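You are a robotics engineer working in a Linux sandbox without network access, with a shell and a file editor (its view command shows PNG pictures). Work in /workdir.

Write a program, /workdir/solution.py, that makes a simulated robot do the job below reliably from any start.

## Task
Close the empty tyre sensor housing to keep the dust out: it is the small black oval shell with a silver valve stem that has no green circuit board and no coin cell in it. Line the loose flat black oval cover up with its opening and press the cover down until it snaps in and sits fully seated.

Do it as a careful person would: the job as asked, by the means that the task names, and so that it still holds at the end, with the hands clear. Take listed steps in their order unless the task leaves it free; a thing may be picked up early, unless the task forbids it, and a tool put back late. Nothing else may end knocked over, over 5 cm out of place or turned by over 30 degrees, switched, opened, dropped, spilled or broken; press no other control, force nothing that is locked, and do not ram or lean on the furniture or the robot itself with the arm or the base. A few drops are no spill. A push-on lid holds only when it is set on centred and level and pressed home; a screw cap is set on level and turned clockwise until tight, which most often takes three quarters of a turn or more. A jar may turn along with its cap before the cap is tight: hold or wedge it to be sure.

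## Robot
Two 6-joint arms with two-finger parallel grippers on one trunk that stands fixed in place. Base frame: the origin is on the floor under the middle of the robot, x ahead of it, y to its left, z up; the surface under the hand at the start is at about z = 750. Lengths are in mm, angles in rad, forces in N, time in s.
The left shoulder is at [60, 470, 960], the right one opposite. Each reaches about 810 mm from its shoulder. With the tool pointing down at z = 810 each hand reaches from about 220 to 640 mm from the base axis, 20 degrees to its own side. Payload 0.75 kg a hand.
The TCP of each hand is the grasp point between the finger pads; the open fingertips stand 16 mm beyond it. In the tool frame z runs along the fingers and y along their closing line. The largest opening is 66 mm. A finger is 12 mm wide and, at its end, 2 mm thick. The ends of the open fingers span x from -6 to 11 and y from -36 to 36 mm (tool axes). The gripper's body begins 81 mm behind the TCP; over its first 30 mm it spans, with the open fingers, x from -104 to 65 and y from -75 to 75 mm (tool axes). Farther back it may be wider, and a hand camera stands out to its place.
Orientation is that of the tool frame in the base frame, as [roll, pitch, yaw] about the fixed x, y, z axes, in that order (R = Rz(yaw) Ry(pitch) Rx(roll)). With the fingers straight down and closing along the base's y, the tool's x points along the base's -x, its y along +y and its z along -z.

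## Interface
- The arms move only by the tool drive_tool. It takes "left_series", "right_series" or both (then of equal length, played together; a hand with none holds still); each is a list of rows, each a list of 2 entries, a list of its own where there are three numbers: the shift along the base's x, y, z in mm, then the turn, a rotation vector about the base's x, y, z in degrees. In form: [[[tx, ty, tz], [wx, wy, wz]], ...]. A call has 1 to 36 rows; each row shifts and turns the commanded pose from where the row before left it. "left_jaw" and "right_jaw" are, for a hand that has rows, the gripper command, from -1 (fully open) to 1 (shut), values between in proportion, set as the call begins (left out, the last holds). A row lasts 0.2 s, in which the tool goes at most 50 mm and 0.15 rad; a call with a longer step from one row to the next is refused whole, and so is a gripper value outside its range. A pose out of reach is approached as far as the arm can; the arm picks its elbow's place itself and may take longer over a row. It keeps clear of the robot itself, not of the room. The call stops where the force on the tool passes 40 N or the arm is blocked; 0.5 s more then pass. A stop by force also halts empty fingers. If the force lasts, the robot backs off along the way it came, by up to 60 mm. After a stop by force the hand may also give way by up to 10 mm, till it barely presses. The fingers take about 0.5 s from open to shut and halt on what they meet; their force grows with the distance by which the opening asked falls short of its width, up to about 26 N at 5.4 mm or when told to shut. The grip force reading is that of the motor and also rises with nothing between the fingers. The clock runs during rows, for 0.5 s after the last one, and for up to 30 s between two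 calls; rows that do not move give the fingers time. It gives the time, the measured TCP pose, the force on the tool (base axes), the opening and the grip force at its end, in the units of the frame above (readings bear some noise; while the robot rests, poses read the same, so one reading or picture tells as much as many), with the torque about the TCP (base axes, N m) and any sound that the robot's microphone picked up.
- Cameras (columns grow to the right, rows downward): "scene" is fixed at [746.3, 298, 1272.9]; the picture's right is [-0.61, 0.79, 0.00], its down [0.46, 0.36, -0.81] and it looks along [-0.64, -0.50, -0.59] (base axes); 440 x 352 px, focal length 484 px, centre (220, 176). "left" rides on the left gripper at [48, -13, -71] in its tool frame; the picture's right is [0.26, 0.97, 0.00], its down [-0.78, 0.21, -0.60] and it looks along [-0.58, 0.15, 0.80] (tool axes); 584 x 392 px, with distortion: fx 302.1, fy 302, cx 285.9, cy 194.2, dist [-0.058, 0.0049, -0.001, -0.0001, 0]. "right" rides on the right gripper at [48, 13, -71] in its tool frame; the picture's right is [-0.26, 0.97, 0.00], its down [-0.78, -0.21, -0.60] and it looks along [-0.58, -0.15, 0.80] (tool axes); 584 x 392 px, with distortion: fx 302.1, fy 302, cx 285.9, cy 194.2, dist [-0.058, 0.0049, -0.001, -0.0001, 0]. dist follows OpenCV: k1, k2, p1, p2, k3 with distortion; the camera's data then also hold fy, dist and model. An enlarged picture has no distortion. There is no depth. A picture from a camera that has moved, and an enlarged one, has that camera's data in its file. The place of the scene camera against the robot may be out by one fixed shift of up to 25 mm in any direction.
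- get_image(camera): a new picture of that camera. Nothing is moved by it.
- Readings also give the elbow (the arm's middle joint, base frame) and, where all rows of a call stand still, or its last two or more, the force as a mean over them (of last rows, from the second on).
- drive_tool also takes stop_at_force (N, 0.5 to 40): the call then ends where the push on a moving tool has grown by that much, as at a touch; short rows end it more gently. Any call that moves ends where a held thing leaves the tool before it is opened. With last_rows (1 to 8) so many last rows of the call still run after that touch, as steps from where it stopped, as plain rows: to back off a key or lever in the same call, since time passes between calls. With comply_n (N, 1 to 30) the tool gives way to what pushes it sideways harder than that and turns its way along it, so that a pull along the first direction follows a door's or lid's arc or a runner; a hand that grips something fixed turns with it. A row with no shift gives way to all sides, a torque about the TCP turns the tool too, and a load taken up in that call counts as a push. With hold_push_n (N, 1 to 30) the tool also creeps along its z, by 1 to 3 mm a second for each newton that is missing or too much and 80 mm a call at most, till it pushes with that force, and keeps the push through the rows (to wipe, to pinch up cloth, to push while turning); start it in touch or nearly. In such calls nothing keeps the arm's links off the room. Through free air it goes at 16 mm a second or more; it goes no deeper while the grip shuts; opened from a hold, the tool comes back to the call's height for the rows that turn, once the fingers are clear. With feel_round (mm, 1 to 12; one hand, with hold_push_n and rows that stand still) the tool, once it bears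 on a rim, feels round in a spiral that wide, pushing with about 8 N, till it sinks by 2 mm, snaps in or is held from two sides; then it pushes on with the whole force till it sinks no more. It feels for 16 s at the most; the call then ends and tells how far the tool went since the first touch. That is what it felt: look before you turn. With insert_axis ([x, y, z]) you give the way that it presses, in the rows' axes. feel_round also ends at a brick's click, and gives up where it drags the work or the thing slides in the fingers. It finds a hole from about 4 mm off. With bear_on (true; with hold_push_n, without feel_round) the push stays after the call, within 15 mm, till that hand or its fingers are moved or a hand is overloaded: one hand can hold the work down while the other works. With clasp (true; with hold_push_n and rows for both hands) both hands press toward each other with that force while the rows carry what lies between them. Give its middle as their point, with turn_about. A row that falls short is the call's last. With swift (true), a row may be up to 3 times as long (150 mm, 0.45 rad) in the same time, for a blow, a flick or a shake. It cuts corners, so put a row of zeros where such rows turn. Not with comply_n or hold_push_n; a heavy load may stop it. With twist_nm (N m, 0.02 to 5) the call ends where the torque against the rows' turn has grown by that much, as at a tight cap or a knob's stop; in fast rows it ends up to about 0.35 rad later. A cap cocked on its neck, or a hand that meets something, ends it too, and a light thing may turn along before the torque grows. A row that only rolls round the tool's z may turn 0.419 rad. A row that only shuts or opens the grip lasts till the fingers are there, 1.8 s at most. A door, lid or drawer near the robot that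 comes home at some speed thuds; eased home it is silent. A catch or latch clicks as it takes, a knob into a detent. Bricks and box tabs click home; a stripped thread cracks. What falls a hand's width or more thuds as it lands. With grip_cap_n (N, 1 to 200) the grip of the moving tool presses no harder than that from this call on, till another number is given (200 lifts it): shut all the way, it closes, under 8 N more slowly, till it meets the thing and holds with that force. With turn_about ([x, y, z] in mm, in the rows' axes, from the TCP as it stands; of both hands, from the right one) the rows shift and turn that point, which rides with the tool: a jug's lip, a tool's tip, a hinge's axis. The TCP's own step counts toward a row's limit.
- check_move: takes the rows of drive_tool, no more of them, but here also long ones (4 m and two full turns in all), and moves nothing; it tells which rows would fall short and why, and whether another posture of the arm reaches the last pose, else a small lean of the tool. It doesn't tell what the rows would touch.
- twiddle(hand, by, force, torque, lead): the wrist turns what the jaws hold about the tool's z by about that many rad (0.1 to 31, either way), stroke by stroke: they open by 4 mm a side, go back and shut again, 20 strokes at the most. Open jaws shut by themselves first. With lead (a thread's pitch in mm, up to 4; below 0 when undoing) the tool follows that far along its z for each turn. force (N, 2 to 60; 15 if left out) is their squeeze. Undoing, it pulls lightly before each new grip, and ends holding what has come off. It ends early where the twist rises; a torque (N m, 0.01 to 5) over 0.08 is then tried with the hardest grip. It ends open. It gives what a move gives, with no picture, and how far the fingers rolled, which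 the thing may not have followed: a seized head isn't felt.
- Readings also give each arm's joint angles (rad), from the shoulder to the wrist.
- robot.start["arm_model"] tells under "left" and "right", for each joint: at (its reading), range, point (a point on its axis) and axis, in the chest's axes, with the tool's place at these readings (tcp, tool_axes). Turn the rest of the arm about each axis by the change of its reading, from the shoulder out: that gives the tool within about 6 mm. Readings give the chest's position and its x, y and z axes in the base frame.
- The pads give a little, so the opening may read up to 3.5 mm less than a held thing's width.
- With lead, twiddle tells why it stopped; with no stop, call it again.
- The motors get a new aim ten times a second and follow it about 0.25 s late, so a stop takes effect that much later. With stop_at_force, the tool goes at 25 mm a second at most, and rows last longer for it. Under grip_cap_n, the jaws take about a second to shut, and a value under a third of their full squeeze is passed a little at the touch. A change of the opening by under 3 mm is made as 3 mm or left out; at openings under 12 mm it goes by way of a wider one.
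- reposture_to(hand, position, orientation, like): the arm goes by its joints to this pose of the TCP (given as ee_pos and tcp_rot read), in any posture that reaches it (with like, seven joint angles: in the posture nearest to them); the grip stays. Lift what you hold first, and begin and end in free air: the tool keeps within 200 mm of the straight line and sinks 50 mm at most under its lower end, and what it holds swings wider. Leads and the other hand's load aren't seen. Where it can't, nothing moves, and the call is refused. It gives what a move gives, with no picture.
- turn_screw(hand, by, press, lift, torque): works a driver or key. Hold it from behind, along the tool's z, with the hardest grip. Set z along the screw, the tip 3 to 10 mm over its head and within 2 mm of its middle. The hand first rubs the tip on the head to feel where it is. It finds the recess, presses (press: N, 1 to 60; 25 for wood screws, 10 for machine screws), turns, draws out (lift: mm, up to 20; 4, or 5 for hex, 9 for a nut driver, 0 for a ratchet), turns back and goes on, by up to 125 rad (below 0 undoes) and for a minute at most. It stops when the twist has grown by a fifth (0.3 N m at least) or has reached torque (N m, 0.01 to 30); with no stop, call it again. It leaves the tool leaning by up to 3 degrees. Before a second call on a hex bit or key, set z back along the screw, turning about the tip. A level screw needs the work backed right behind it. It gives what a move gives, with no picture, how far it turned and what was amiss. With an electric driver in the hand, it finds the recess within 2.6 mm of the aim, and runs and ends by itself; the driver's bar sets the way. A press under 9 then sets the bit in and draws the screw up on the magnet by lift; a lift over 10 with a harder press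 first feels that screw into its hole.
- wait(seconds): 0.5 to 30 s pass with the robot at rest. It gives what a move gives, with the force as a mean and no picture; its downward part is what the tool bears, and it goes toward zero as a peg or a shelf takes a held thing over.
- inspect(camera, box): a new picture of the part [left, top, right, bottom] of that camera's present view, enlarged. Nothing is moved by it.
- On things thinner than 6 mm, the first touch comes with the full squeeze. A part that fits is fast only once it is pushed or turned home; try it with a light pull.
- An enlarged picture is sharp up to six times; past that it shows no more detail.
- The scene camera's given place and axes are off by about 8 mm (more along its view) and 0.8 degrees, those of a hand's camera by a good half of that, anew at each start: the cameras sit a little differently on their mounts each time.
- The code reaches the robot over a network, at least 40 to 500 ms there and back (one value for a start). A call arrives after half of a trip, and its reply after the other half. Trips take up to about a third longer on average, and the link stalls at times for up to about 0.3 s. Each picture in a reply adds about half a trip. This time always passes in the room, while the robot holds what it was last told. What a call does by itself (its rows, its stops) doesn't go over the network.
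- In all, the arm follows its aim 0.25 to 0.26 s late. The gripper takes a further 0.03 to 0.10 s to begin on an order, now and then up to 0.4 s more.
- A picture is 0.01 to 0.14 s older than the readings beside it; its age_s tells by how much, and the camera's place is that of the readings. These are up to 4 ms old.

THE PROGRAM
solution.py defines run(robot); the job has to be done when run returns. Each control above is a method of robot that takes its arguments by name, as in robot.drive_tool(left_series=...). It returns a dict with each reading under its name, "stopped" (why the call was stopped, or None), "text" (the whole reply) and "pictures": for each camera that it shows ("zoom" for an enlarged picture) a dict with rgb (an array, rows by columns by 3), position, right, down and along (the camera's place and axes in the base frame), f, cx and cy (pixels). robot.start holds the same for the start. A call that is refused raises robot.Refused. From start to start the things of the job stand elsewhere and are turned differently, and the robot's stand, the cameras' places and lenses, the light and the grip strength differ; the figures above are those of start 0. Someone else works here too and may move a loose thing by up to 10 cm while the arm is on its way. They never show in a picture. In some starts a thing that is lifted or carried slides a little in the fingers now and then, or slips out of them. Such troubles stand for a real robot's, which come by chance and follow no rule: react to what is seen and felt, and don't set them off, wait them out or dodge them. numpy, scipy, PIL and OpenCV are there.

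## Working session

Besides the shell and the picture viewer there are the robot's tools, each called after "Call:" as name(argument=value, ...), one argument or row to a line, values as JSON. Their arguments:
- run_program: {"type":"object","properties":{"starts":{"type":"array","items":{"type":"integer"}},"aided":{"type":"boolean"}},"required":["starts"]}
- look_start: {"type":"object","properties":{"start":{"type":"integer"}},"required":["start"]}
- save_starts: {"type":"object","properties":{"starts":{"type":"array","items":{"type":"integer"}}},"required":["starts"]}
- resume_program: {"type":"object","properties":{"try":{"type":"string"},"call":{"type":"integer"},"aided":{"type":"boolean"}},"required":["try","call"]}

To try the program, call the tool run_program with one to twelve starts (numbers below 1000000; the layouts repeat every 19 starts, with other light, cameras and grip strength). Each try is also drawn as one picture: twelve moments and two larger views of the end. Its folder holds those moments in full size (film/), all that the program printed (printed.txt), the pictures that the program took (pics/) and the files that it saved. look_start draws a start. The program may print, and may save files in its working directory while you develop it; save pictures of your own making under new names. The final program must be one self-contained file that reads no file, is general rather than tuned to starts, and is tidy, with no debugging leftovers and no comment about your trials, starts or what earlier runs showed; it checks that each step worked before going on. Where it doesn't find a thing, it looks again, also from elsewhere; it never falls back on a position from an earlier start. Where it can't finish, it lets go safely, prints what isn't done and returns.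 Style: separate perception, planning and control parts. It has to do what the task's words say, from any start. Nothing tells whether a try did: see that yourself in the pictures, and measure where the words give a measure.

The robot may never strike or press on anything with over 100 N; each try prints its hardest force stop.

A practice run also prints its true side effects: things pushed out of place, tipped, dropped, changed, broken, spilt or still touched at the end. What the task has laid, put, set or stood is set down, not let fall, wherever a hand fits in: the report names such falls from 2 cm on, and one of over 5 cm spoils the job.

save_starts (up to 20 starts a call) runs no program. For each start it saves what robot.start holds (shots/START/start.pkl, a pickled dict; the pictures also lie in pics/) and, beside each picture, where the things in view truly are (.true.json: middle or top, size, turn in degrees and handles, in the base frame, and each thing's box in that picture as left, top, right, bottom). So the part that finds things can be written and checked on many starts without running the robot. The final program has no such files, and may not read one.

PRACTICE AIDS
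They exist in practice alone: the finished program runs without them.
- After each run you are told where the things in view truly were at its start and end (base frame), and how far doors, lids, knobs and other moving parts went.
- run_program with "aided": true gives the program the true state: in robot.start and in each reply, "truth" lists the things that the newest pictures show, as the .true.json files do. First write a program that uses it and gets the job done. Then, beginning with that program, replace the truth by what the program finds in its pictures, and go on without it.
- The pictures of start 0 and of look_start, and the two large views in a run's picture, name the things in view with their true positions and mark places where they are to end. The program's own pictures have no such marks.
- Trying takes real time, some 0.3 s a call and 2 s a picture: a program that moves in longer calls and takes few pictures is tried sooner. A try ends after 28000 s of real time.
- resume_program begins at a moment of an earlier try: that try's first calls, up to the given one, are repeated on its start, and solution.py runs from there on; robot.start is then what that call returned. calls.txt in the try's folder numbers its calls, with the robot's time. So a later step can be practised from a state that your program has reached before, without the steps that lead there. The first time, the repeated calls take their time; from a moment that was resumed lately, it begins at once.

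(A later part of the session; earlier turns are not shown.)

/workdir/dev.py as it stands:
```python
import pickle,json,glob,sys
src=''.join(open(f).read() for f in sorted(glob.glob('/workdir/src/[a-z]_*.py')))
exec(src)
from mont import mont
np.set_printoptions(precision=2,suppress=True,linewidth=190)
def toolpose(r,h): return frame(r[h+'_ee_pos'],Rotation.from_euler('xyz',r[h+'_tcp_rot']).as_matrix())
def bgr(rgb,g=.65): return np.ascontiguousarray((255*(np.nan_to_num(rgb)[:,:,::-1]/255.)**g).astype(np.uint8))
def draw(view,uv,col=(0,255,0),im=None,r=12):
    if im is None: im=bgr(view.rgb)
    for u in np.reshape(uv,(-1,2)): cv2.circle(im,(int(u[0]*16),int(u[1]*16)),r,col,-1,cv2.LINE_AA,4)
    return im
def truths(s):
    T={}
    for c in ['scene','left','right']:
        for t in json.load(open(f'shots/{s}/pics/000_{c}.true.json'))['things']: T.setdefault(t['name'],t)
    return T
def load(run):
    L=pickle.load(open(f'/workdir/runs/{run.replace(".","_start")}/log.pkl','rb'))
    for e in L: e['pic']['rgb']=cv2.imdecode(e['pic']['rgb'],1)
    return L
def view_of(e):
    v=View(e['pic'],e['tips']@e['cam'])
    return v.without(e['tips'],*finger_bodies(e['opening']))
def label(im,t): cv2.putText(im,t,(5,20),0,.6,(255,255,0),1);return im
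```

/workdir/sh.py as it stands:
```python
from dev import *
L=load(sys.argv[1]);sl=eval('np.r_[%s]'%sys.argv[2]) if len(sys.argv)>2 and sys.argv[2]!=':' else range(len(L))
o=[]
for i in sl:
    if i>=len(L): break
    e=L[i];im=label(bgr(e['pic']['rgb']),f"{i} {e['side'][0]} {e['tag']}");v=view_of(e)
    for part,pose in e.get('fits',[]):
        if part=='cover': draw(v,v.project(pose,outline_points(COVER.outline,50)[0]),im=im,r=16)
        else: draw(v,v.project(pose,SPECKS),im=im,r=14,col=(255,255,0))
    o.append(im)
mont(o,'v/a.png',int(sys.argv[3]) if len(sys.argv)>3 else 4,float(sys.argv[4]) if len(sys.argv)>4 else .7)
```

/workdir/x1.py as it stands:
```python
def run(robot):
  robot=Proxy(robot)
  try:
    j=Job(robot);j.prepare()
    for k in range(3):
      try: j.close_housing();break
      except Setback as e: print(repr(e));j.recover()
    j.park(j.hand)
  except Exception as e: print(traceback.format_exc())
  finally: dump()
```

```bash
cd /workdir; wc -l src/*.py xlib.py x1.py dev.py sh.py; cat src/a_geom.py src/b_vision.py
```

```text
  131 src/a_geom.py
  302 src/b_vision.py
   71 src/c_plan.py
  211 src/d_arm.py
  261 src/e_job.py
   68 xlib.py
   10 x1.py
   24 dev.py
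   11 sh.py
 1089 total
"""Closes the empty tyre sensor housing with the loose cover. Lengths are in mm, angles in degrees."""

import copy
from collections import namedtuple

import cv2
import numpy as np
from scipy.spatial import cKDTree
from scipy.spatial.transform import Rotation

# ---------------------------------------------------------------- geometry

X, Y, Z = np.eye(3)


def frame(position=(0, 0, 0), rotation=None):
    """A rigid transform as a 4 x 4 matrix."""
    result = np.eye(4)
    result[:3, 3] = position
    if rotation is not None:
        result[:3, :3] = rotation
    return result


def turn(axis, degrees):
    return frame(rotation=Rotation.from_rotvec(axis * degrees, degrees=True).as_matrix())


def shift(x=0.0, y=0.0, z=0.0):
    return frame((x, y, z))


def inverse(pose):
    return frame(-pose[:3, :3].T @ pose[:3, 3], pose[:3, :3].T)


def apply(pose, points):
    return np.asarray(points) @ pose[:3, :3].T + pose[:3, 3]


def from_vector(vector):
    """A transform from a shift and a rotation vector."""
    return frame(vector[:3], cv2.Rodrigues(np.radians(vector[3:]))[0])


def to_vector(pose):
    return np.r_[pose[:3, 3], Rotation.from_matrix(pose[:3, :3]).as_rotvec(degrees=True)]


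def difference(target, current):
    """The shift and turn along the base axes from one pose to another."""
    return to_vector(frame(target[:3, 3] - current[:3, 3], target[:3, :3] @ current[:3, :3].T))


def heading(pose):
    return np.degrees(np.arctan2(pose[1, 0], pose[0, 0]))


def upright(x, y, z, degrees):
    return shift(x, y, z) @ turn(Z, degrees)


def level(pose):
    return upright(*pose[:3, 3], heading(pose))


def span(first, second):
    """The level distance between two poses."""
    return np.hypot(*(first[:2, 3] - second[:2, 3]))


def oval(length, width, radius, height=0.0):
    """Points round a level rectangle with rounded corners."""
    angle = np.linspace(0, np.pi / 2, 12)
    corner = np.c_[length / 2 - radius * (1 - np.cos(angle)), width / 2 - radius * (1 - np.sin(angle))]
    ring = np.vstack([corner, corner[::-1] * [-1, 1], -corner, corner[::-1] * [1, -1]])
    return np.c_[ring, np.full(len(ring), height)]


def oval_distance(points, length, width, radius):
    """How far points lie outside such a rectangle (negative inside), seen from above."""
    beyond = np.abs(points[..., :2]) - [length / 2 - radius, width / 2 - radius]
    return np.linalg.norm(np.maximum(beyond, 0), axis=-1) + np.minimum(beyond.max(axis=-1), 0) - radius


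def grid(half_x, half_y, step):
    """Points of a level raster round the origin; columns run along x and rows along y."""
    x, y = np.meshgrid(np.arange(-half_x, half_x + step / 2, step), np.arange(-half_y, half_y + step / 2, step))
    return np.dstack([x, y, np.zeros_like(x, float)])


# ---------------------------------------------------------------- the parts and the gripper

# A part's frame lies in the middle of its top, with x along its length and z up. Its outline is a
# rounded rectangle: length, width and corner radius. The housing's valve stem points along -y.
Part = namedtuple("Part", "name outline height")
COVER = Part("cover", (65.0, 27.8, 11.1), 2.5)
HOUSING = Part("housing", (66.8, 29.7, 12.0), 10.7)
STEM = np.array([(x, y, z) for x in (-8, 8) for y in (-55, -14) for z in (-8, 15)], float)
TABLE_HEIGHT = 750.0

# The light specks on the housing's rim and on its floor. They show in light and shade, where its black outline doesn't.
SPECKS = np.array([
    (-31.1, -7.7, 0.0), (-30.0, -9.4, 0.1), (-28.1, -11.6, -0.1), (-20.6, -13.6, 0.1), (-18.1, -13.4, 0.0),
    (-16.9, -14.0, 0.1), (3.2, -13.7, 0.6), (16.9, -13.8, 0.7), (21.8, -13.7, 0.8), (24.8, -13.4, 0.2),
    (26.3, -12.3, 0.1), (28.6, -10.3, 0.3), (29.4, -10.5, -0.3), (31.5, -8.0, 0.1), (30.4, -7.6, 0.6),
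    (31.7, -6.0, 0.6), (31.8, -4.2, 0.6), (32.0, -0.1, 0.3), (32.3, 1.6, 0.2), (32.6, 4.1, -0.2), (30.4, 7.4, 0.4),
    (31.5, 7.9, 0.0), (30.7, 9.3, 0.3), (29.2, 9.3, 0.4), (29.3, 10.8, 0.6), (27.3, 11.1, 0.5), (26.9, 12.2, 0.7),
    (25.1, 13.0, 0.5), (23.1, 13.2, 0.3), (22.0, 13.9, 0.4), (13.9, 13.3, 0.2), (10.7, 13.7, 0.1), (4.7, 13.2, 0.1),
    (-0.2, 13.7, 0.1), (-7.3, 13.7, 0.0), (-21.6, 13.6, -0.1), (-23.7, 13.7, 0.3), (-25.4, 12.3, 0.4),
    (-28.4, 11.0, 0.3), (-29.5, 9.1, 0.3), (-31.1, 6.4, 0.2),
    (-24.9, -9.6, -7.8), (-22.7, -6.8, -8.0), (-21.3, 7.6, -8.1), (-21.1, 0.6, -7.8), (-17.0, 1.7, -8.3),
    (-17.0, -2.4, -8.0), (-16.6, 4.8, -8.1), (-15.5, 1.8, -8.2), (-15.5, -8.4, -8.2), (-13.7, -8.1, -8.2),
    (-11.7, 9.2, -8.0), (-11.4, -1.2, -7.9), (-10.9, -5.3, -8.0), (-10.6, 4.8, -8.1), (-10.1, 0.5, -8.0),
    (-9.5, -0.7, -8.0), (-9.4, -3.4, -8.1), (-8.7, -9.4, -8.0), (-7.3, -7.0, -8.2), (-6.7, -0.4, -8.0),
    (-6.2, 2.3, -8.0), (-5.8, -10.2, -7.9), (-4.0, -4.1, -8.0), (-3.7, 0.7, -8.2), (-3.5, 7.9, -8.0),
    (-2.8, -6.3, -8.1), (-2.3, 9.7, -8.0), (-2.0, -0.9, -8.0), (-1.8, -4.6, -8.2), (-1.3, 0.6, -8.1),
    (-0.4, -5.5, -8.1), (0.3, -11.1, -8.2), (2.1, 10.6, -8.0), (2.2, -3.3, -8.0), (2.5, -0.7, -8.1), (3.2, 1.3, -8.0),
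    (3.9, 6.4, -8.0), (5.3, 5.1, -8.1), (5.7, -3.2, -8.2), (6.2, 10.1, -8.1), (6.3, 5.7, -8.2), (6.6, -0.1, -8.0),
    (8.3, -8.5, -8.2), (8.4, 4.3, -8.1), (8.4, 9.8, -8.1), (9.2, -0.7, -8.1),
])

# The frame between the fingertips, in the tool frame: z up along the fingers, x toward the camera.
TIPS = shift(5.5, 0, 16) @ turn(X, 180)
FULL_OPENING = 66.0


def hull_of(part, margin=0.0):
    """The corners of a part's convex body, grown by a margin."""
    outline = np.add(part.outline, [2 * margin, 2 * margin, margin])
    return np.vstack([oval(*outline), oval(*outline, -1.0 if part is COVER else -part.height)])


# ---------------------------------------------------------------- perception

def redness(rgb):
    """How much redder each pixel is than grey plastic; full glare, which only the table gives, counts as red."""
    red, green, _ = cv2.split(cv2.GaussianBlur(rgb, (0, 0), 0.6))
    lit = (green > 15) & (red < 200)
    grey = np.percentile(red[lit] / green[lit], 2) if lit.any() else 1.0
    return np.maximum(np.maximum(red - grey * green, 0), 0.4 * (red - 120)).astype(np.float32)


class View:
    """A picture, the pose of its camera, and which parts of it are free of known things in front."""

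    def __init__(self, picture, camera):
        self.rgb = np.asarray(picture["rgb"], np.float32)
        self.camera = camera
        self.focal = np.array([picture["f"], picture.get("fy", picture["f"])], float)
        self.centre = np.array([picture["cx"], picture["cy"]], float) - 0.5
        self.radial = np.array(picture.get("dist", (0, 0)), float)[:2]
        self.size = np.array(self.rgb.shape[1::-1])
        self.red = redness(self.rgb)
        self.table = np.clip((self.red - 4) / 14, 0, 1)
        self.free = np.ones_like(self.red)

    def project(self, pose, points):
        """The pixels of points that are given in the frame `pose`."""
        local = apply(inverse(self.camera) @ pose, points)
        flat = local[..., :2] / np.maximum(local[..., 2:], 1e-3)
        square = np.minimum((flat ** 2).sum(axis=-1, keepdims=True), 2.5)
        return flat * (1 + self.radial[0] * square + self.radial[1] * square ** 2) * self.focal + self.centre

    def cast(self, pose, pixels, heights):
        """The x and y in the frame `pose` at which the pixels of an enlarged picture lie, for each height."""
        camera = inverse(pose) @ self.camera
        rays = np.c_[(pixels - self.centre) / self.focal, np.ones(len(pixels))] @ camera[:3, :3].T
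        return camera[:2, 3] + rays[:, :2] / rays[:, 2:] * (np.reshape(heights, (-1, 1, 1)) - camera[2, 3])

    def scale(self, pose):
        """Pixels per mm at the origin of `pose`."""
        return self.focal[0] / max((inverse(self.camera) @ pose)[2, 3], 40.0)

    def sample(self, image, pixels):
        pixels = np.atleast_2d(pixels).astype(np.float32)
        return cv2.remap(image, pixels[..., 0], pixels[..., 1], cv2.INTER_LINEAR, borderValue=(np.nan,) * 4)

    def without(self, pose, *bodies):
        """This view with the given convex bodies masked out."""
        view = copy.copy(self)
        view.free = self.free.copy()
        for corners in bodies:
            pixels = np.round(np.clip(self.project(pose, corners), -2e4, 2e4)).astype(np.int32)
            cv2.fillConvexPoly(view.free, cv2.convexHull(pixels), 0)
        return view

    def shows(self, pixels):
        return self.sample(self.free, pixels).reshape(pixels.shape[:-1]) > 0.99


def camera_pose(picture):
    axes = np.array([picture["right"], picture["down"], picture["along"]]).T
    return frame(picture["position"], Rotation.from_matrix(axes).as_matrix())


def peak_offset(before, at, after):
    """Where the parabola through three samples has its top, in samples from the middle one."""
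    return np.clip(0.5 * (before - after) / np.minimum(before - 2 * at + after, -1e-6), -0.5, 0.5)


def solve(residuals, start, spread, noise):
    """Robust least squares for values that are expected within about `spread` of zero."""
    values = np.array(start, float)
    stiffness = np.eye(len(values)) / np.square(spread)
    for _ in range(6):
        misfit = residuals(values) / noise
        slope = np.array([residuals(values + d) / noise - misfit for d in np.eye(len(values)) * 1e-3]) / 1e-3
        weighted = slope / (1 + (misfit / 2) ** 2)
        step = np.linalg.solve(weighted @ slope.T + stiffness, weighted @ misfit + stiffness @ values)
        values -= step
        if np.abs(step).max() < 0.005:
            break
    return values


def search_ovals(view, plane, reach, angles, step, count):
    """The poses on a plane, within `reach` of its origin, that look most like a black oval on the table."""
    half = np.ceil((COVER.outline[0] / 2 + 6) / step) * step
    places = grid(reach[0] + half, reach[1] + half, step)
    pixels = view.project(plane, places)
    top = np.where(view.shows(pixels), view.sample(view.table, pixels) - 0.5, 0).astype(np.float32)
    layers = []
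    for angle in angles:
        distance = oval_distance(apply(turn(Z, -angle), grid(half, half, step)), *COVER.outline) - 0.5
        inside = (distance < 0) * np.where(distance > -5, 3.0, 1.0)
        outside = 1.0 * ((distance > 0) & (distance < 5))
        kernel = outside / outside.sum() - inside / inside.sum()
        layers.append(cv2.matchTemplate(top, kernel.astype(np.float32), cv2.TM_CCORR))
    border = int(half / step)
    places, scores, best = places[border:-border, border:-border], np.max(layers, axis=0), np.argmax(layers, axis=0)
    poses = []
    while len(poses) < count and scores.max() > 0.2:
        peak = np.unravel_index(scores.argmax(), scores.shape)
        poses.append(plane @ upright(*places[peak], angles[best[peak]]))
        scores[np.linalg.norm(places - places[peak], axis=-1) < 30] = 0
    return poses


# ---- the cover, by the outline of its top

def outline_points(outline, count=160):
    """Evenly spread points of an outline, and their outward normals."""
    ring = oval(*outline)
    ring = np.vstack([ring, ring[:1]])
    way = np.r_[0, np.cumsum(np.linalg.norm(np.diff(ring, axis=0), axis=1))]
    points = np.array([np.interp(np.arange(count) / count * way[-1], way, values) for values in ring.T]).T
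    normals = np.cross(np.roll(points, -1, axis=0) - np.roll(points, 1, axis=0), Z)
    return points, normals / np.linalg.norm(normals, axis=1, keepdims=True)


def find_edges(view, pixels, normals, reach):
    """Near each pixel, the first step outward from grey plastic to red table or dark shade, and whether there is one."""
    steps = np.arange(-np.ceil(reach) - 4.5, np.ceil(reach) + 4.6, 0.5)
    tangents = np.c_[-normals[:, 1], normals[:, 0]]
    lines = pixels[:, None] + steps[None, :, None] * normals[:, None]
    image = np.dstack([view.red, view.rgb[..., 2]])
    profiles = np.mean([view.sample(image, lines + k * tangents[:, None]) for k in range(-3, 4)], axis=0)
    red, blue = np.lib.stride_tricks.sliding_window_view(profiles.transpose(2, 0, 1), 17, axis=2)
    kernel = np.arange(-8, 9) * np.exp(-0.5 * (np.arange(-8, 9) / 2.4) ** 2)
    kernel /= kernel[9:].sum()
    rise = np.nan_to_num(np.maximum(red @ kernel, 0) + 0.7 * np.maximum(-blue @ kernel, 0))
    before, at, after = rise[:, :-2], rise[:, 1:-1], rise[:, 2:]
    clutter = np.nan_to_num(3 * red[:, 1:-1, 0] + 0.2 * blue[:, 1:-1, 0]) + 4
    peaks = np.where((at >= before) & (at >= after), at / (at + clutter), 0)
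    first = np.maximum.accumulate(np.pad(peaks, ((0, 0), (1, 0)))[:, :-1], axis=1) < 0.25
    scores = peaks * np.where(first, 1, 0.3) * np.exp(-0.5 * (steps[9:-9] / reach) ** 2)
    best = np.arange(len(pixels)), scores.argmax(axis=1)
    offset = steps[9:-9][best[1]] + 0.5 * peak_offset(before[best], at[best], after[best])
    return pixels + offset[:, None] * normals, peaks[best] > 0.2


def fit_cover(view, guess, spread, reaches):
    """Fit the cover's outline to the picture; gives its pose and the share of the visible outline that was found.

    `spread` tells how far the guess may be off along and about its own axes, and `reaches` how far
    to search in each round. A seventh value takes up how far the picture's blur shifts all edges.
    """
    points, outward = outline_points(COVER.outline)
    values, scale, share = np.zeros(7), view.scale(guess), 0.0
    for reach in reaches:
        reach = max(reach * scale, 2.0)
        pose = guess @ from_vector(values[:6])
        pixels = view.project(pose, points)
        tangents = view.project(pose, points + 0.1 * np.cross(Z, outward)) - pixels
        normals = np.c_[-tangents[:, 1], tangents[:, 0]] / np.linalg.norm(tangents, axis=1, keepdims=True)
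        usable = view.shows(pixels + 4 * normals) & view.shows(pixels)
        edges, found = find_edges(view, pixels, normals, reach)
        found &= usable
        if found.sum() < 25:
            return pose, 0.0

        def residuals(v):
            return ((view.project(guess @ from_vector(v[:6]), points) - edges) * normals).sum(axis=1)[found] + v[6]

        values = solve(residuals, values, np.r_[spread, 0.5], max(reach / 5, 0.6))
        share = np.sum(np.abs(residuals(values)) < max(1.2, 0.3 * scale)) / usable.sum()
    return guess @ from_vector(values[:6]), share


def looks_plain(view, pose):
    """Whether the oval at a pose is evenly grey, apart from the mark near the cover's middle."""
    places = grid(26, 9, 0.25)
    pixels = view.project(pose, places)
    wanted = view.shows(pixels) & (np.abs(places[..., 0]) > 4)
    if wanted.mean() < 0.3:
        return False
    light = np.log(cv2.GaussianBlur(np.nan_to_num(view.sample(view.rgb, pixels))[..., 1], (0, 0), 1) + 15)
    marks = np.abs(light - cv2.medianBlur(light, 5)) + cv2.morphologyEx(light, cv2.MORPH_TOPHAT, np.ones((9, 9)))
    return np.mean(marks[wanted] > 0.25) < 0.01 and view.sample(view.table, pixels)[wanted].mean() < 0.4


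def locate_cover(view, guess, reach):
    """The cover's pose from a guess that is off by up to `reach`, or None where it isn't to be seen."""
    starts = search_ovals(view, guess, (reach, reach), range(-15, 16, 3), 1.0, 1) + [guess]
    fits = [fit_cover(view, start, [3, 3, 8, 4, 4, 3], (3, 2, 1.5, 0.7, 0.5)) for start in starts]
    pose, share = max(fits, key=lambda fit: fit[1])
    return pose if share > 0.7 and looks_plain(view, pose) else None


# ---- the housing, by its specks

def find_specks(view, scale):
    """The pixels at the middle of light specks; lines and edges give none."""
    sigma = 0.45 * scale
    light = cv2.GaussianBlur(np.log(view.rgb[..., 1] + view.rgb[..., 2] + 30), (0, 0), sigma)
    xx, yy, xy = (cv2.Sobel(light, cv2.CV_32F, *order) * sigma ** 2 / 4 for order in ((2, 0), (0, 2), (1, 1)))
    bulge = cv2.GaussianBlur(np.maximum(-(xx + yy) / 2 - np.hypot((xx - yy) / 2, xy), 0), (0, 0), sigma / 2)
    peaks = (bulge == cv2.dilate(bulge, np.ones((5, 5)))) & (bulge > 0.012) & (view.free > 0)
    rows, columns = np.add(np.nonzero(peaks[1:-1, 1:-1]), 1)
    return np.c_[columns + peak_offset(*(bulge[rows, columns + k] for k in (-1, 0, 1))),
                 rows + peak_offset(*(bulge[rows + k, columns] for k in (-1, 0, 1)))]


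def vote_poses(view, specks, guess, reach, angles, heights, count):
    """The poses near a guess for which most pairs of a known and a seen speck agree."""
    cell, candidates = 0.5, []
    half = int(reach / cell)
    size = 2 * half + 1
    for height in heights:
        places = view.cast(guess, specks, SPECKS[:, 2] + height)
        for angle in angles:
            cells = np.round((places - apply(turn(Z, angle), SPECKS)[:, None, :2]) / cell).reshape(-1, 2) + half
            cells = cells[((cells >= 0) & (cells < size)).all(axis=1)].astype(int)
            votes = np.bincount(cells @ [size, 1], minlength=size ** 2).reshape(size, size).astype(np.float32)
            votes = cv2.GaussianBlur(votes, (0, 0), 0.9) - cv2.GaussianBlur(votes, (0, 0), 3)
            x, y = (np.array(np.unravel_index(votes.argmax(), votes.shape)) - half) * cell
            candidates.append((votes.max(), guess @ upright(x, y, height, angle)))
    return [pose for _, pose in sorted(candidates, key=lambda candidate: -candidate[0])[:count]]


def fit_specks(view, specks, guess, spread, reaches):
    """Fit the known specks to the seen ones; gives the pose, and which of them match and which are in view."""
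    values, scale, tree = np.zeros(6), view.scale(guess), cKDTree(specks)
    for reach in reaches:
        pixels = view.project(guess @ from_vector(values), SPECKS)
        distance, nearest = tree.query(pixels)
        visible = view.shows(pixels)
        paired = visible & (distance < reach * scale)
        if paired.sum() < 3:
            break

        def residuals(v):
            return (view.project(guess @ from_vector(v), SPECKS[paired]) - specks[nearest[paired]]).ravel()

        values = solve(residuals, values, spread, reach * scale / 3)
    return guess @ from_vector(values), visible & (distance < 0.35 * scale), visible


def match_housing(view, guess, reach, angles, heights, spread, reaches):
    """The best of several fits of the housing's specks."""
    specks = find_specks(view, view.scale(guess))
    if len(specks) < 3:
        return guess, np.zeros(len(SPECKS), bool), np.ones(len(SPECKS), bool)
    starts = vote_poses(view, specks, guess, reach, angles, heights, 6)
    return max((fit_specks(view, specks, start, spread, reaches) for start in starts), key=lambda fit: fit[1].sum())


def locate_housing(view, guess, reach):
    """The empty housing's pose from a guess that is off by up to `reach` and may be end for end, or None."""
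    angles = np.r_[-15:16:3, 165:196:3]
    pose, matched, visible = match_housing(view, guess, reach, angles, (-14, -7, 0, 7, 14), np.array([3, 3, 8, 5, 5, 3]),
                                           (1.2, 1.2, 0.9, 0.9, 0.6, 0.5, 0.5))
    on_floor = matched & (SPECKS[:, 2] < -4)
    return pose if matched.sum() >= max(22, 0.33 * visible.sum()) and on_floor.sum() >= 4 else None


def follow_housing(view, guess):
    """The housing's pose from a close guess, where only one end of it may be in view, or None."""
    pose, matched, visible = match_housing(view, guess, 4, (-1.5, 0, 1.5), (0,), np.array([2, 2, 0.7, 0.15, 0.15, 0.6]),
                                           (0.7, 0.5, 0.5, 0.4))
    return pose if matched.sum() >= max(5, 0.45 * visible.sum()) else None


LOCATE = {COVER: locate_cover, HOUSING: locate_housing}


# ---- the fingers

def finger_edges(opening):
    """Points along the end and the far edge of each finger, in the frame between the fingertips."""
    lines = np.array([[(5.2, -0.2, 0), (-5.9, -0.2, 0)], [(-5.9, -0.2, 0), (-13.7, 2.1, 22)]]) + [0, opening / 2, 0]
    lines = np.vstack([lines, lines[:, ::-1] * [1, -1, 1]])
    part = np.linspace(0.1, 0.9, 12)[None, :, None]
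    return lines[:, :1] * (1 - part) + lines[:, 1:] * part


def finger_bodies(opening):
    """The corners of both fingers with a small margin, in the frame between the fingertips."""
    corners = np.array([(5.6, -0.6, -0.4), (-6.3, -0.6, -0.4), (5.6, 2.4, -0.4), (-6.3, 2.4, -0.4),
                        (14, -0.6, 50), (-25, -0.6, 50), (14, 26, 50), (-25, 26, 50)]) + [0, opening / 2, 0]
    return corners, corners * [1, -1, 1]


def locate_camera(pictures, mount, opening):
    """Where a hand's camera truly sits, from the open fingers in pictures with different backgrounds."""
    view = View(pictures[0], mount)
    contrast = np.mean([np.log(np.float32(picture["rgb"]) + 8) @ np.float32([1.3, -0.35, -0.65])
                        for picture in pictures], axis=0)
    lines = finger_edges(opening)
    points = lines.reshape(-1, 3)
    along = np.diff(view.project(frame(), lines[:, [0, -1]]), axis=1)[:, 0]
    normals = np.c_[along[:, 1], -along[:, 0]] / np.linalg.norm(along, axis=1)[:, None]
    normals = np.repeat(normals, lines.shape[1], axis=0)
    offset = np.zeros(3)
    for step, blur, cap in ((1.0, 1.5, 0.5), (0.08, 0.8, 1.0)):
        smooth = cv2.GaussianBlur(contrast, (0, 0), blur)
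        trials = offset + step * np.mgrid[-18:19, -18:19, -18:19].reshape(3, -1).T
        pixels = view.project(frame(), points[:, None] + trials[None]).reshape(len(points), 37, -1, 2)
        rise = [view.sample(smooth, line + 1.3 * blur * normal) - view.sample(smooth, line - 1.3 * blur * normal)
                for line, normal in zip(pixels, normals)]
        offset = trials[np.argmax(np.clip(np.nan_to_num(rise), -0.2, cap).sum(axis=0))]
    return shift(*-offset) @ mount
```

```bash
cd /workdir; cat src/c_plan.py src/d_arm.py
```

```text
# ---------------------------------------------------------------- planning

REACH = 586.0           # of the TCP from the shoulder's axis, with the fingers straight down
WRIST_LENGTH = 216.0    # from the wrist to the fingertips
GRIP_PLACE = 20.5       # the cover is held this far from its middle, which keeps the fingers off the stem
CARRY_HEIGHT = 38.0
TRANSIT_HEIGHT = 110.0


def toward(pose, shoulder):
    """The level direction from a pose to a shoulder."""
    return (shoulder[:3, 3] - pose[:3, 3]) * [1, 1, 0] / span(pose, shoulder)


def facing(pose, shoulder):
    """A part's pose, turned end for end if need be so that its x points to the shoulder's side."""
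    return pose if pose[:3, 0] @ toward(pose, shoulder) >= 0 else pose @ turn(Z, 180)


def overreach(part, shoulder):
    """How far a part lies beyond where an upright hand can hold its nearer end."""
    return span(facing(part, shoulder) @ shift(GRIP_PLACE) @ inverse(TIPS), shoulder) - REACH


def leaning(tips, shoulder):
    """A pose of the fingertips, leant toward the shoulder as far as the arm needs to reach it."""
    inward = toward(tips, shoulder)
    beyond = max(span(tips @ shift(z=WRIST_LENGTH) @ inverse(TIPS), shoulder) - REACH, 0)
    by_leaning = min(beyond, WRIST_LENGTH / 2)
    lean = turn(np.cross(Z, inward), np.degrees(np.arcsin(by_leaning / WRIST_LENGTH)))
    return frame(tips[:3, 3] + inward * (beyond - by_leaning), lean[:3, :3] @ tips[:3, :3])


def clearance(housing, cover):
    """The gap between the housing with its stem, and a cover with room for the fingers beside it."""
    stem = np.linspace(STEM[:4].mean(axis=0), STEM[4:].mean(axis=0), 2)[:, None] + np.linspace(-20, 20, 5)[:, None] * Y
    taken = apply(inverse(cover) @ housing, np.vstack([oval(*HOUSING.outline), stem.reshape(-1, 3)]))
    return oval_distance(taken, COVER.outline[0], 55, 10).min()


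def drawn(housing, shoulder):
    """Where the housing has to be drawn for an arm to close it; its own pose if it is near enough."""
    beyond = overreach(housing, shoulder)
    return shift(*toward(housing, shoulder) * (beyond + 10)) @ housing if beyond > 0 else housing


def closing_effort(housing, cover, shoulder):
    """How ill an arm is placed to close the housing: the way to draw it, and tolls for a handover and a crowd."""
    goal = drawn(housing, shoulder)
    crowded = goal is not housing and clearance(goal, cover) < 10
    return span(goal, housing) + 8 * (overreach(cover, shoulder) > 0) + 40 * crowded


def free_spot(housings, shoulders, near):
    """A place for the cover in front of the robot that these arms reach and that is clear of the housing's poses."""
    def cost(spot):
        beyond = max(overreach(spot, shoulder) for shoulder in shoulders)
        gap = min(clearance(housing, spot) for housing in housings)
        return 3 * max(beyond + 20, 0) + 2 * max(35 - gap, 0) + 0.02 * span(spot, near)

    return min((upright(x, y, TABLE_HEIGHT + COVER.height, 90) for x in (335, 355, 375, 395) for y in range(-200, 201, 10)),
               key=cost)


def carry_path(start, goal):
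    """A level way that keeps to the robot's side of the table, and turns only in its last leg."""
    corner = start.copy()
    corner[:3, 3] = min(start[0, 3], goal[0, 3]), goal[1, 3], goal[2, 3]
    return [corner, goal]


# ---------------------------------------------------------------- control

JOINTS = [0, 1, 3, 4, 5, 6]
STILL = [[0.0, 0.0, 0.0], [0.0, 0.0, 0.0]]


class Setback(Exception):
    """A step didn't work, so the job has to begin anew from what can be seen."""


class Linkage:
    """The kinematics of one arm."""

    def __init__(self, start, side):
        model = start["arm_model"][side]
        chest = frame(start["chest position"], np.array(start["chest axes"]).T)
        self.rest = np.array(model["at"])[JOINTS]
        self.points = apply(chest, np.array(model["point"])[JOINTS])
        self.axes = np.array(model["axis"])[JOINTS] @ chest[:3, :3].T
        self.axes /= np.linalg.norm(self.axes, axis=1, keepdims=True)
        rotation = Rotation.from_matrix(chest[:3, :3] @ np.array(model["tool_axes"]).T).as_matrix()
        self.tool = frame(apply(chest, model["tcp"]), rotation)

    def forward(self, joints):
        """The tool's pose, and how it shifts and turns for each rad of each joint."""
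        pose, axes, points = frame(), [], []
        for axis, point, angle in zip(self.axes, self.points, joints - self.rest):
            axes.append(pose[:3, :3] @ axis)
            points.append(apply(pose, point))
            rotation = cv2.Rodrigues(axis * angle)[0]
            pose = pose @ frame(point - rotation @ point, rotation)
        pose = pose @ self.tool
        return pose, np.vstack([np.cross(axes, pose[:3, 3] - np.array(points)).T, np.degrees(axes).T])

    def joints_for(self, pose, joints):
        """The joint angles near `joints` that come closest to a pose."""
        weights = np.array([1, 1, 1, 3.5, 3.5, 3.5])
        for _ in range(60):
            reached, jacobian = self.forward(joints)
            error, jacobian = difference(pose, reached) * weights, jacobian * weights[:, None]
            if np.abs(error).max() < 1e-3:
                break
            step = np.linalg.solve(jacobian.T @ jacobian + 4 * np.eye(6), jacobian.T @ error)
            joints = joints + step * min(1.0, 0.4 / np.abs(step).max())
        return joints


class Arm:
    """Moves one hand to poses of the frame between its fingertips, in spite of sag and friction."""

    # How far each joint's command has to lead before the joint moves, and how far it sags (rad).
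    FRICTION = np.array([2, 17, 7, 2, 3, 2]) * 1e-3
    SAG = np.array([0, -24, -8, 0, 0, 0]) * 1e-3

    def __init__(self, robot, side):
        self.robot, self.side = robot, side
        self.linkage = Linkage(robot.start, side)
        self.shoulder = frame(self.linkage.points[1])
        self.skew = frame()
        self.bias = self.SAG.copy()
        self.read(robot.start)
        self.command = self.tool

    def read(self, reply):
        self.reply = reply
        rotation = Rotation.from_euler("xyz", reply[self.side + "_tcp_rot"]).as_matrix()
        self.tool = frame(reply[self.side + "_ee_pos"], rotation)
        self.opening = reply[self.side + "_opening"]
        self.joints = self.linkage.joints_for(self.tool, np.array(reply[self.side + "_joint angles"])[JOINTS])

    @property
    def tips(self):
        """The pose of the fingertips; `skew` is how far the hand is truly turned from its reading."""
        read = self.tool @ TIPS
        return frame(read[:3, 3], self.skew[:3, :3] @ read[:3, :3])

    def tool_for(self, tips):
        return frame(tips[:3, 3], self.skew[:3, :3].T @ tips[:3, :3]) @ inverse(TIPS)

    def level_by(self, pose, weight):
        """Correct the skew by the measured pose of a thing that lies level; gives its pose afterwards."""
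        seen = inverse(self.tips) @ pose
        self.skew = from_vector(weight * difference(level(pose), pose)) @ self.skew
        return level(self.tips @ seen)

    def anchor(self):
        """Make the commanded pose known exactly, with the hand staying about where it is. Only in free air."""
        self.command = self.linkage.forward(self.joints + self.bias)[0]
        orientation = Rotation.from_matrix(self.command[:3, :3]).as_euler("xyz")
        self.read(self.robot.reposture_to(hand=self.side, position=list(self.command[:3, 3]),
                                          orientation=list(orientation), like=self.reply[self.side + "_joint angles"]))

    def drive(self, rows, opening=None, **options):
        options[self.side + "_series"] = rows
        if opening is not None:
            options[self.side + "_jaw"] = float(np.clip(1 - 2 * opening / FULL_OPENING, -1, 1))
        self.read(self.robot.drive_tool(**options))
        if self.reply["stopped"]:
            self.command = self.tool
            raise Setback(f"the {self.side} arm {self.reply['stopped']}")

    def glide(self, commands, opening=None):
        """Take the commanded pose along straight lines through the given poses."""
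        rows = []
        for command in commands:
            step = difference(command, self.command)
            count = int(np.ceil(max(np.linalg.norm(step[:3]) / 40, np.linalg.norm(step[3:]) / 8, 1)))
            rows += [[list(step[:3] / count), list(step[3:] / count)]] * count
            self.command = command
        rows.append(STILL)
        for first in range(0, len(rows), 36):
            self.drive(rows[first:first + 36], opening)

    def push_joints(self, change, opening=None):
        """Turn the joints by `change`, leading each through its friction, and learn from the outcome."""
        goal = self.joints + change
        lead = self.bias + self.FRICTION * np.clip(change / np.array([0.3, 0.3, 0.3, 1, 1, 1]) * 1e3, -1, 1)
        way = [goal] if np.abs(change).max() < 0.02 else [self.joints, goal]
        if abs(change[5]) > 2:
            way.insert(1, goal - change / 2)
        self.glide([self.linkage.forward(joints + lead)[0] for joints in way], opening)
        self.bias += np.clip(0.7 * (goal - self.joints), -0.01, 0.01)

    def change_for(self, tips):
        """How the joints have to turn to reach a pose, with the wrist's roll kept inside its range."""
        goal = self.linkage.joints_for(self.tool_for(tips), self.joints)
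        goal[5] = (goal[5] + np.pi) % (2 * np.pi) - np.pi
        return goal - self.joints

    def travel(self, tips, opening=None):
        """Go to within a few mm of a pose."""
        self.push_joints(self.change_for(tips), opening)
        if np.linalg.norm(difference(tips, self.tips)[:3]) > 20:
            raise Setback(f"the {self.side} arm fell short")

    def nudge(self, tips):
        """One small step toward a pose, which spares the sticky large joints where it can."""
        weights = np.array([10, 10, 4, 2.6, 2.6, 9])
        error = difference(tips, self.tips)
        jacobian = self.linkage.forward(self.joints)[1]
        jacobian[:3] += np.cross(np.radians(jacobian[3:]).T, self.tips[:3, 3] - self.tool[:3, 3]).T
        used = np.ones(6, bool)
        for joint, least in ((1, 1e-3), (2, 0.8e-3), (0, 0.3e-3), (0, 0)):
            slope = jacobian * weights[:, None] * used
            change = np.linalg.solve(slope.T @ slope + 1e4 * np.eye(6), slope.T @ (weights * error))
            used[joint] &= abs(change[joint]) >= least
        self.push_joints(0.8 * change)

    def settle(self, tips, sideways, height, degrees, tries=12):
        """Nudge until the pose is met within the given tolerances; tells whether it was."""
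        for attempt in range(tries + 1):
            error = difference(tips, self.tips)
            if np.hypot(*error[:2]) < sideways and abs(error[2]) < height and np.abs(error[3:]).max() < degrees:
                return True
            if attempt < tries:
                self.nudge(tips)
        return False

    def relax(self):
        """Take the lead off the joints, so that they don't creep on."""
        self.push_joints(np.zeros(6))

    def grip(self, opening):
        self.drive([STILL] * 3, opening)

    def bear_down(self, force, rows=8, slide=(0, 0, 0)):
        """Creep along the fingers until they press with `force`, shifting by `slide` in the first half."""
        self.drive([[list(np.divide(slide, rows // 2)), STILL[1]]] * (rows // 2) + [STILL] * (rows // 2),
                   hold_push_n=force)
        self.command = self.tool

    def touch(self, force):
        """Sink onto what lies 5 to 15 mm below. A short move down sets the joints' friction that way first."""
        self.travel(shift(z=-3) @ self.tips)
        self.bear_down(force, 10)

    def withdraw(self, height):
        """Rise from a touch or a stop, after which the commanded pose is only roughly known."""
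        bias = self.bias.copy()
        self.push_joints(self.change_for(shift(z=height) @ self.tips))
        self.bias = bias
        self.anchor()


class Hand(Arm):
    """An arm together with its camera; `held` is the cover's pose between the fingertips while they hold it."""

    def __init__(self, robot, side):
        super().__init__(robot, side)
        self.start_picture = robot.start["pictures"][side]
        self.mount = inverse(self.tips) @ camera_pose(self.start_picture)
        self.held = None

    def picture(self):
        return self.robot.get_image(camera=self.side)["pictures"][self.side]

    def view(self, picture):
        return View(picture, self.tips @ self.mount).without(self.tips, *finger_bodies(self.opening))

    def past_cover(self, view):
        """A view with the held cover, if any, masked out."""
        return view if self.held is None else view.without(self.tips @ self.held, hull_of(COVER, 0.5))

    def close_up(self, pose, margin):
        """An enlarged view of a part at `pose` and of `margin` round it."""
        whole = View(self.start_picture, self.tips @ self.mount)
        pixels = whole.project(pose, oval(*np.add(HOUSING.outline, [2 * margin, 2 * margin, 0])))
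        box = np.r_[np.clip(pixels.min(axis=0), 0, whole.size - 30), np.clip(pixels.max(axis=0), 30, whole.size)]
        return self.view(self.robot.inspect(camera=self.side, box=[int(side) for side in box])["pictures"]["zoom"])
```

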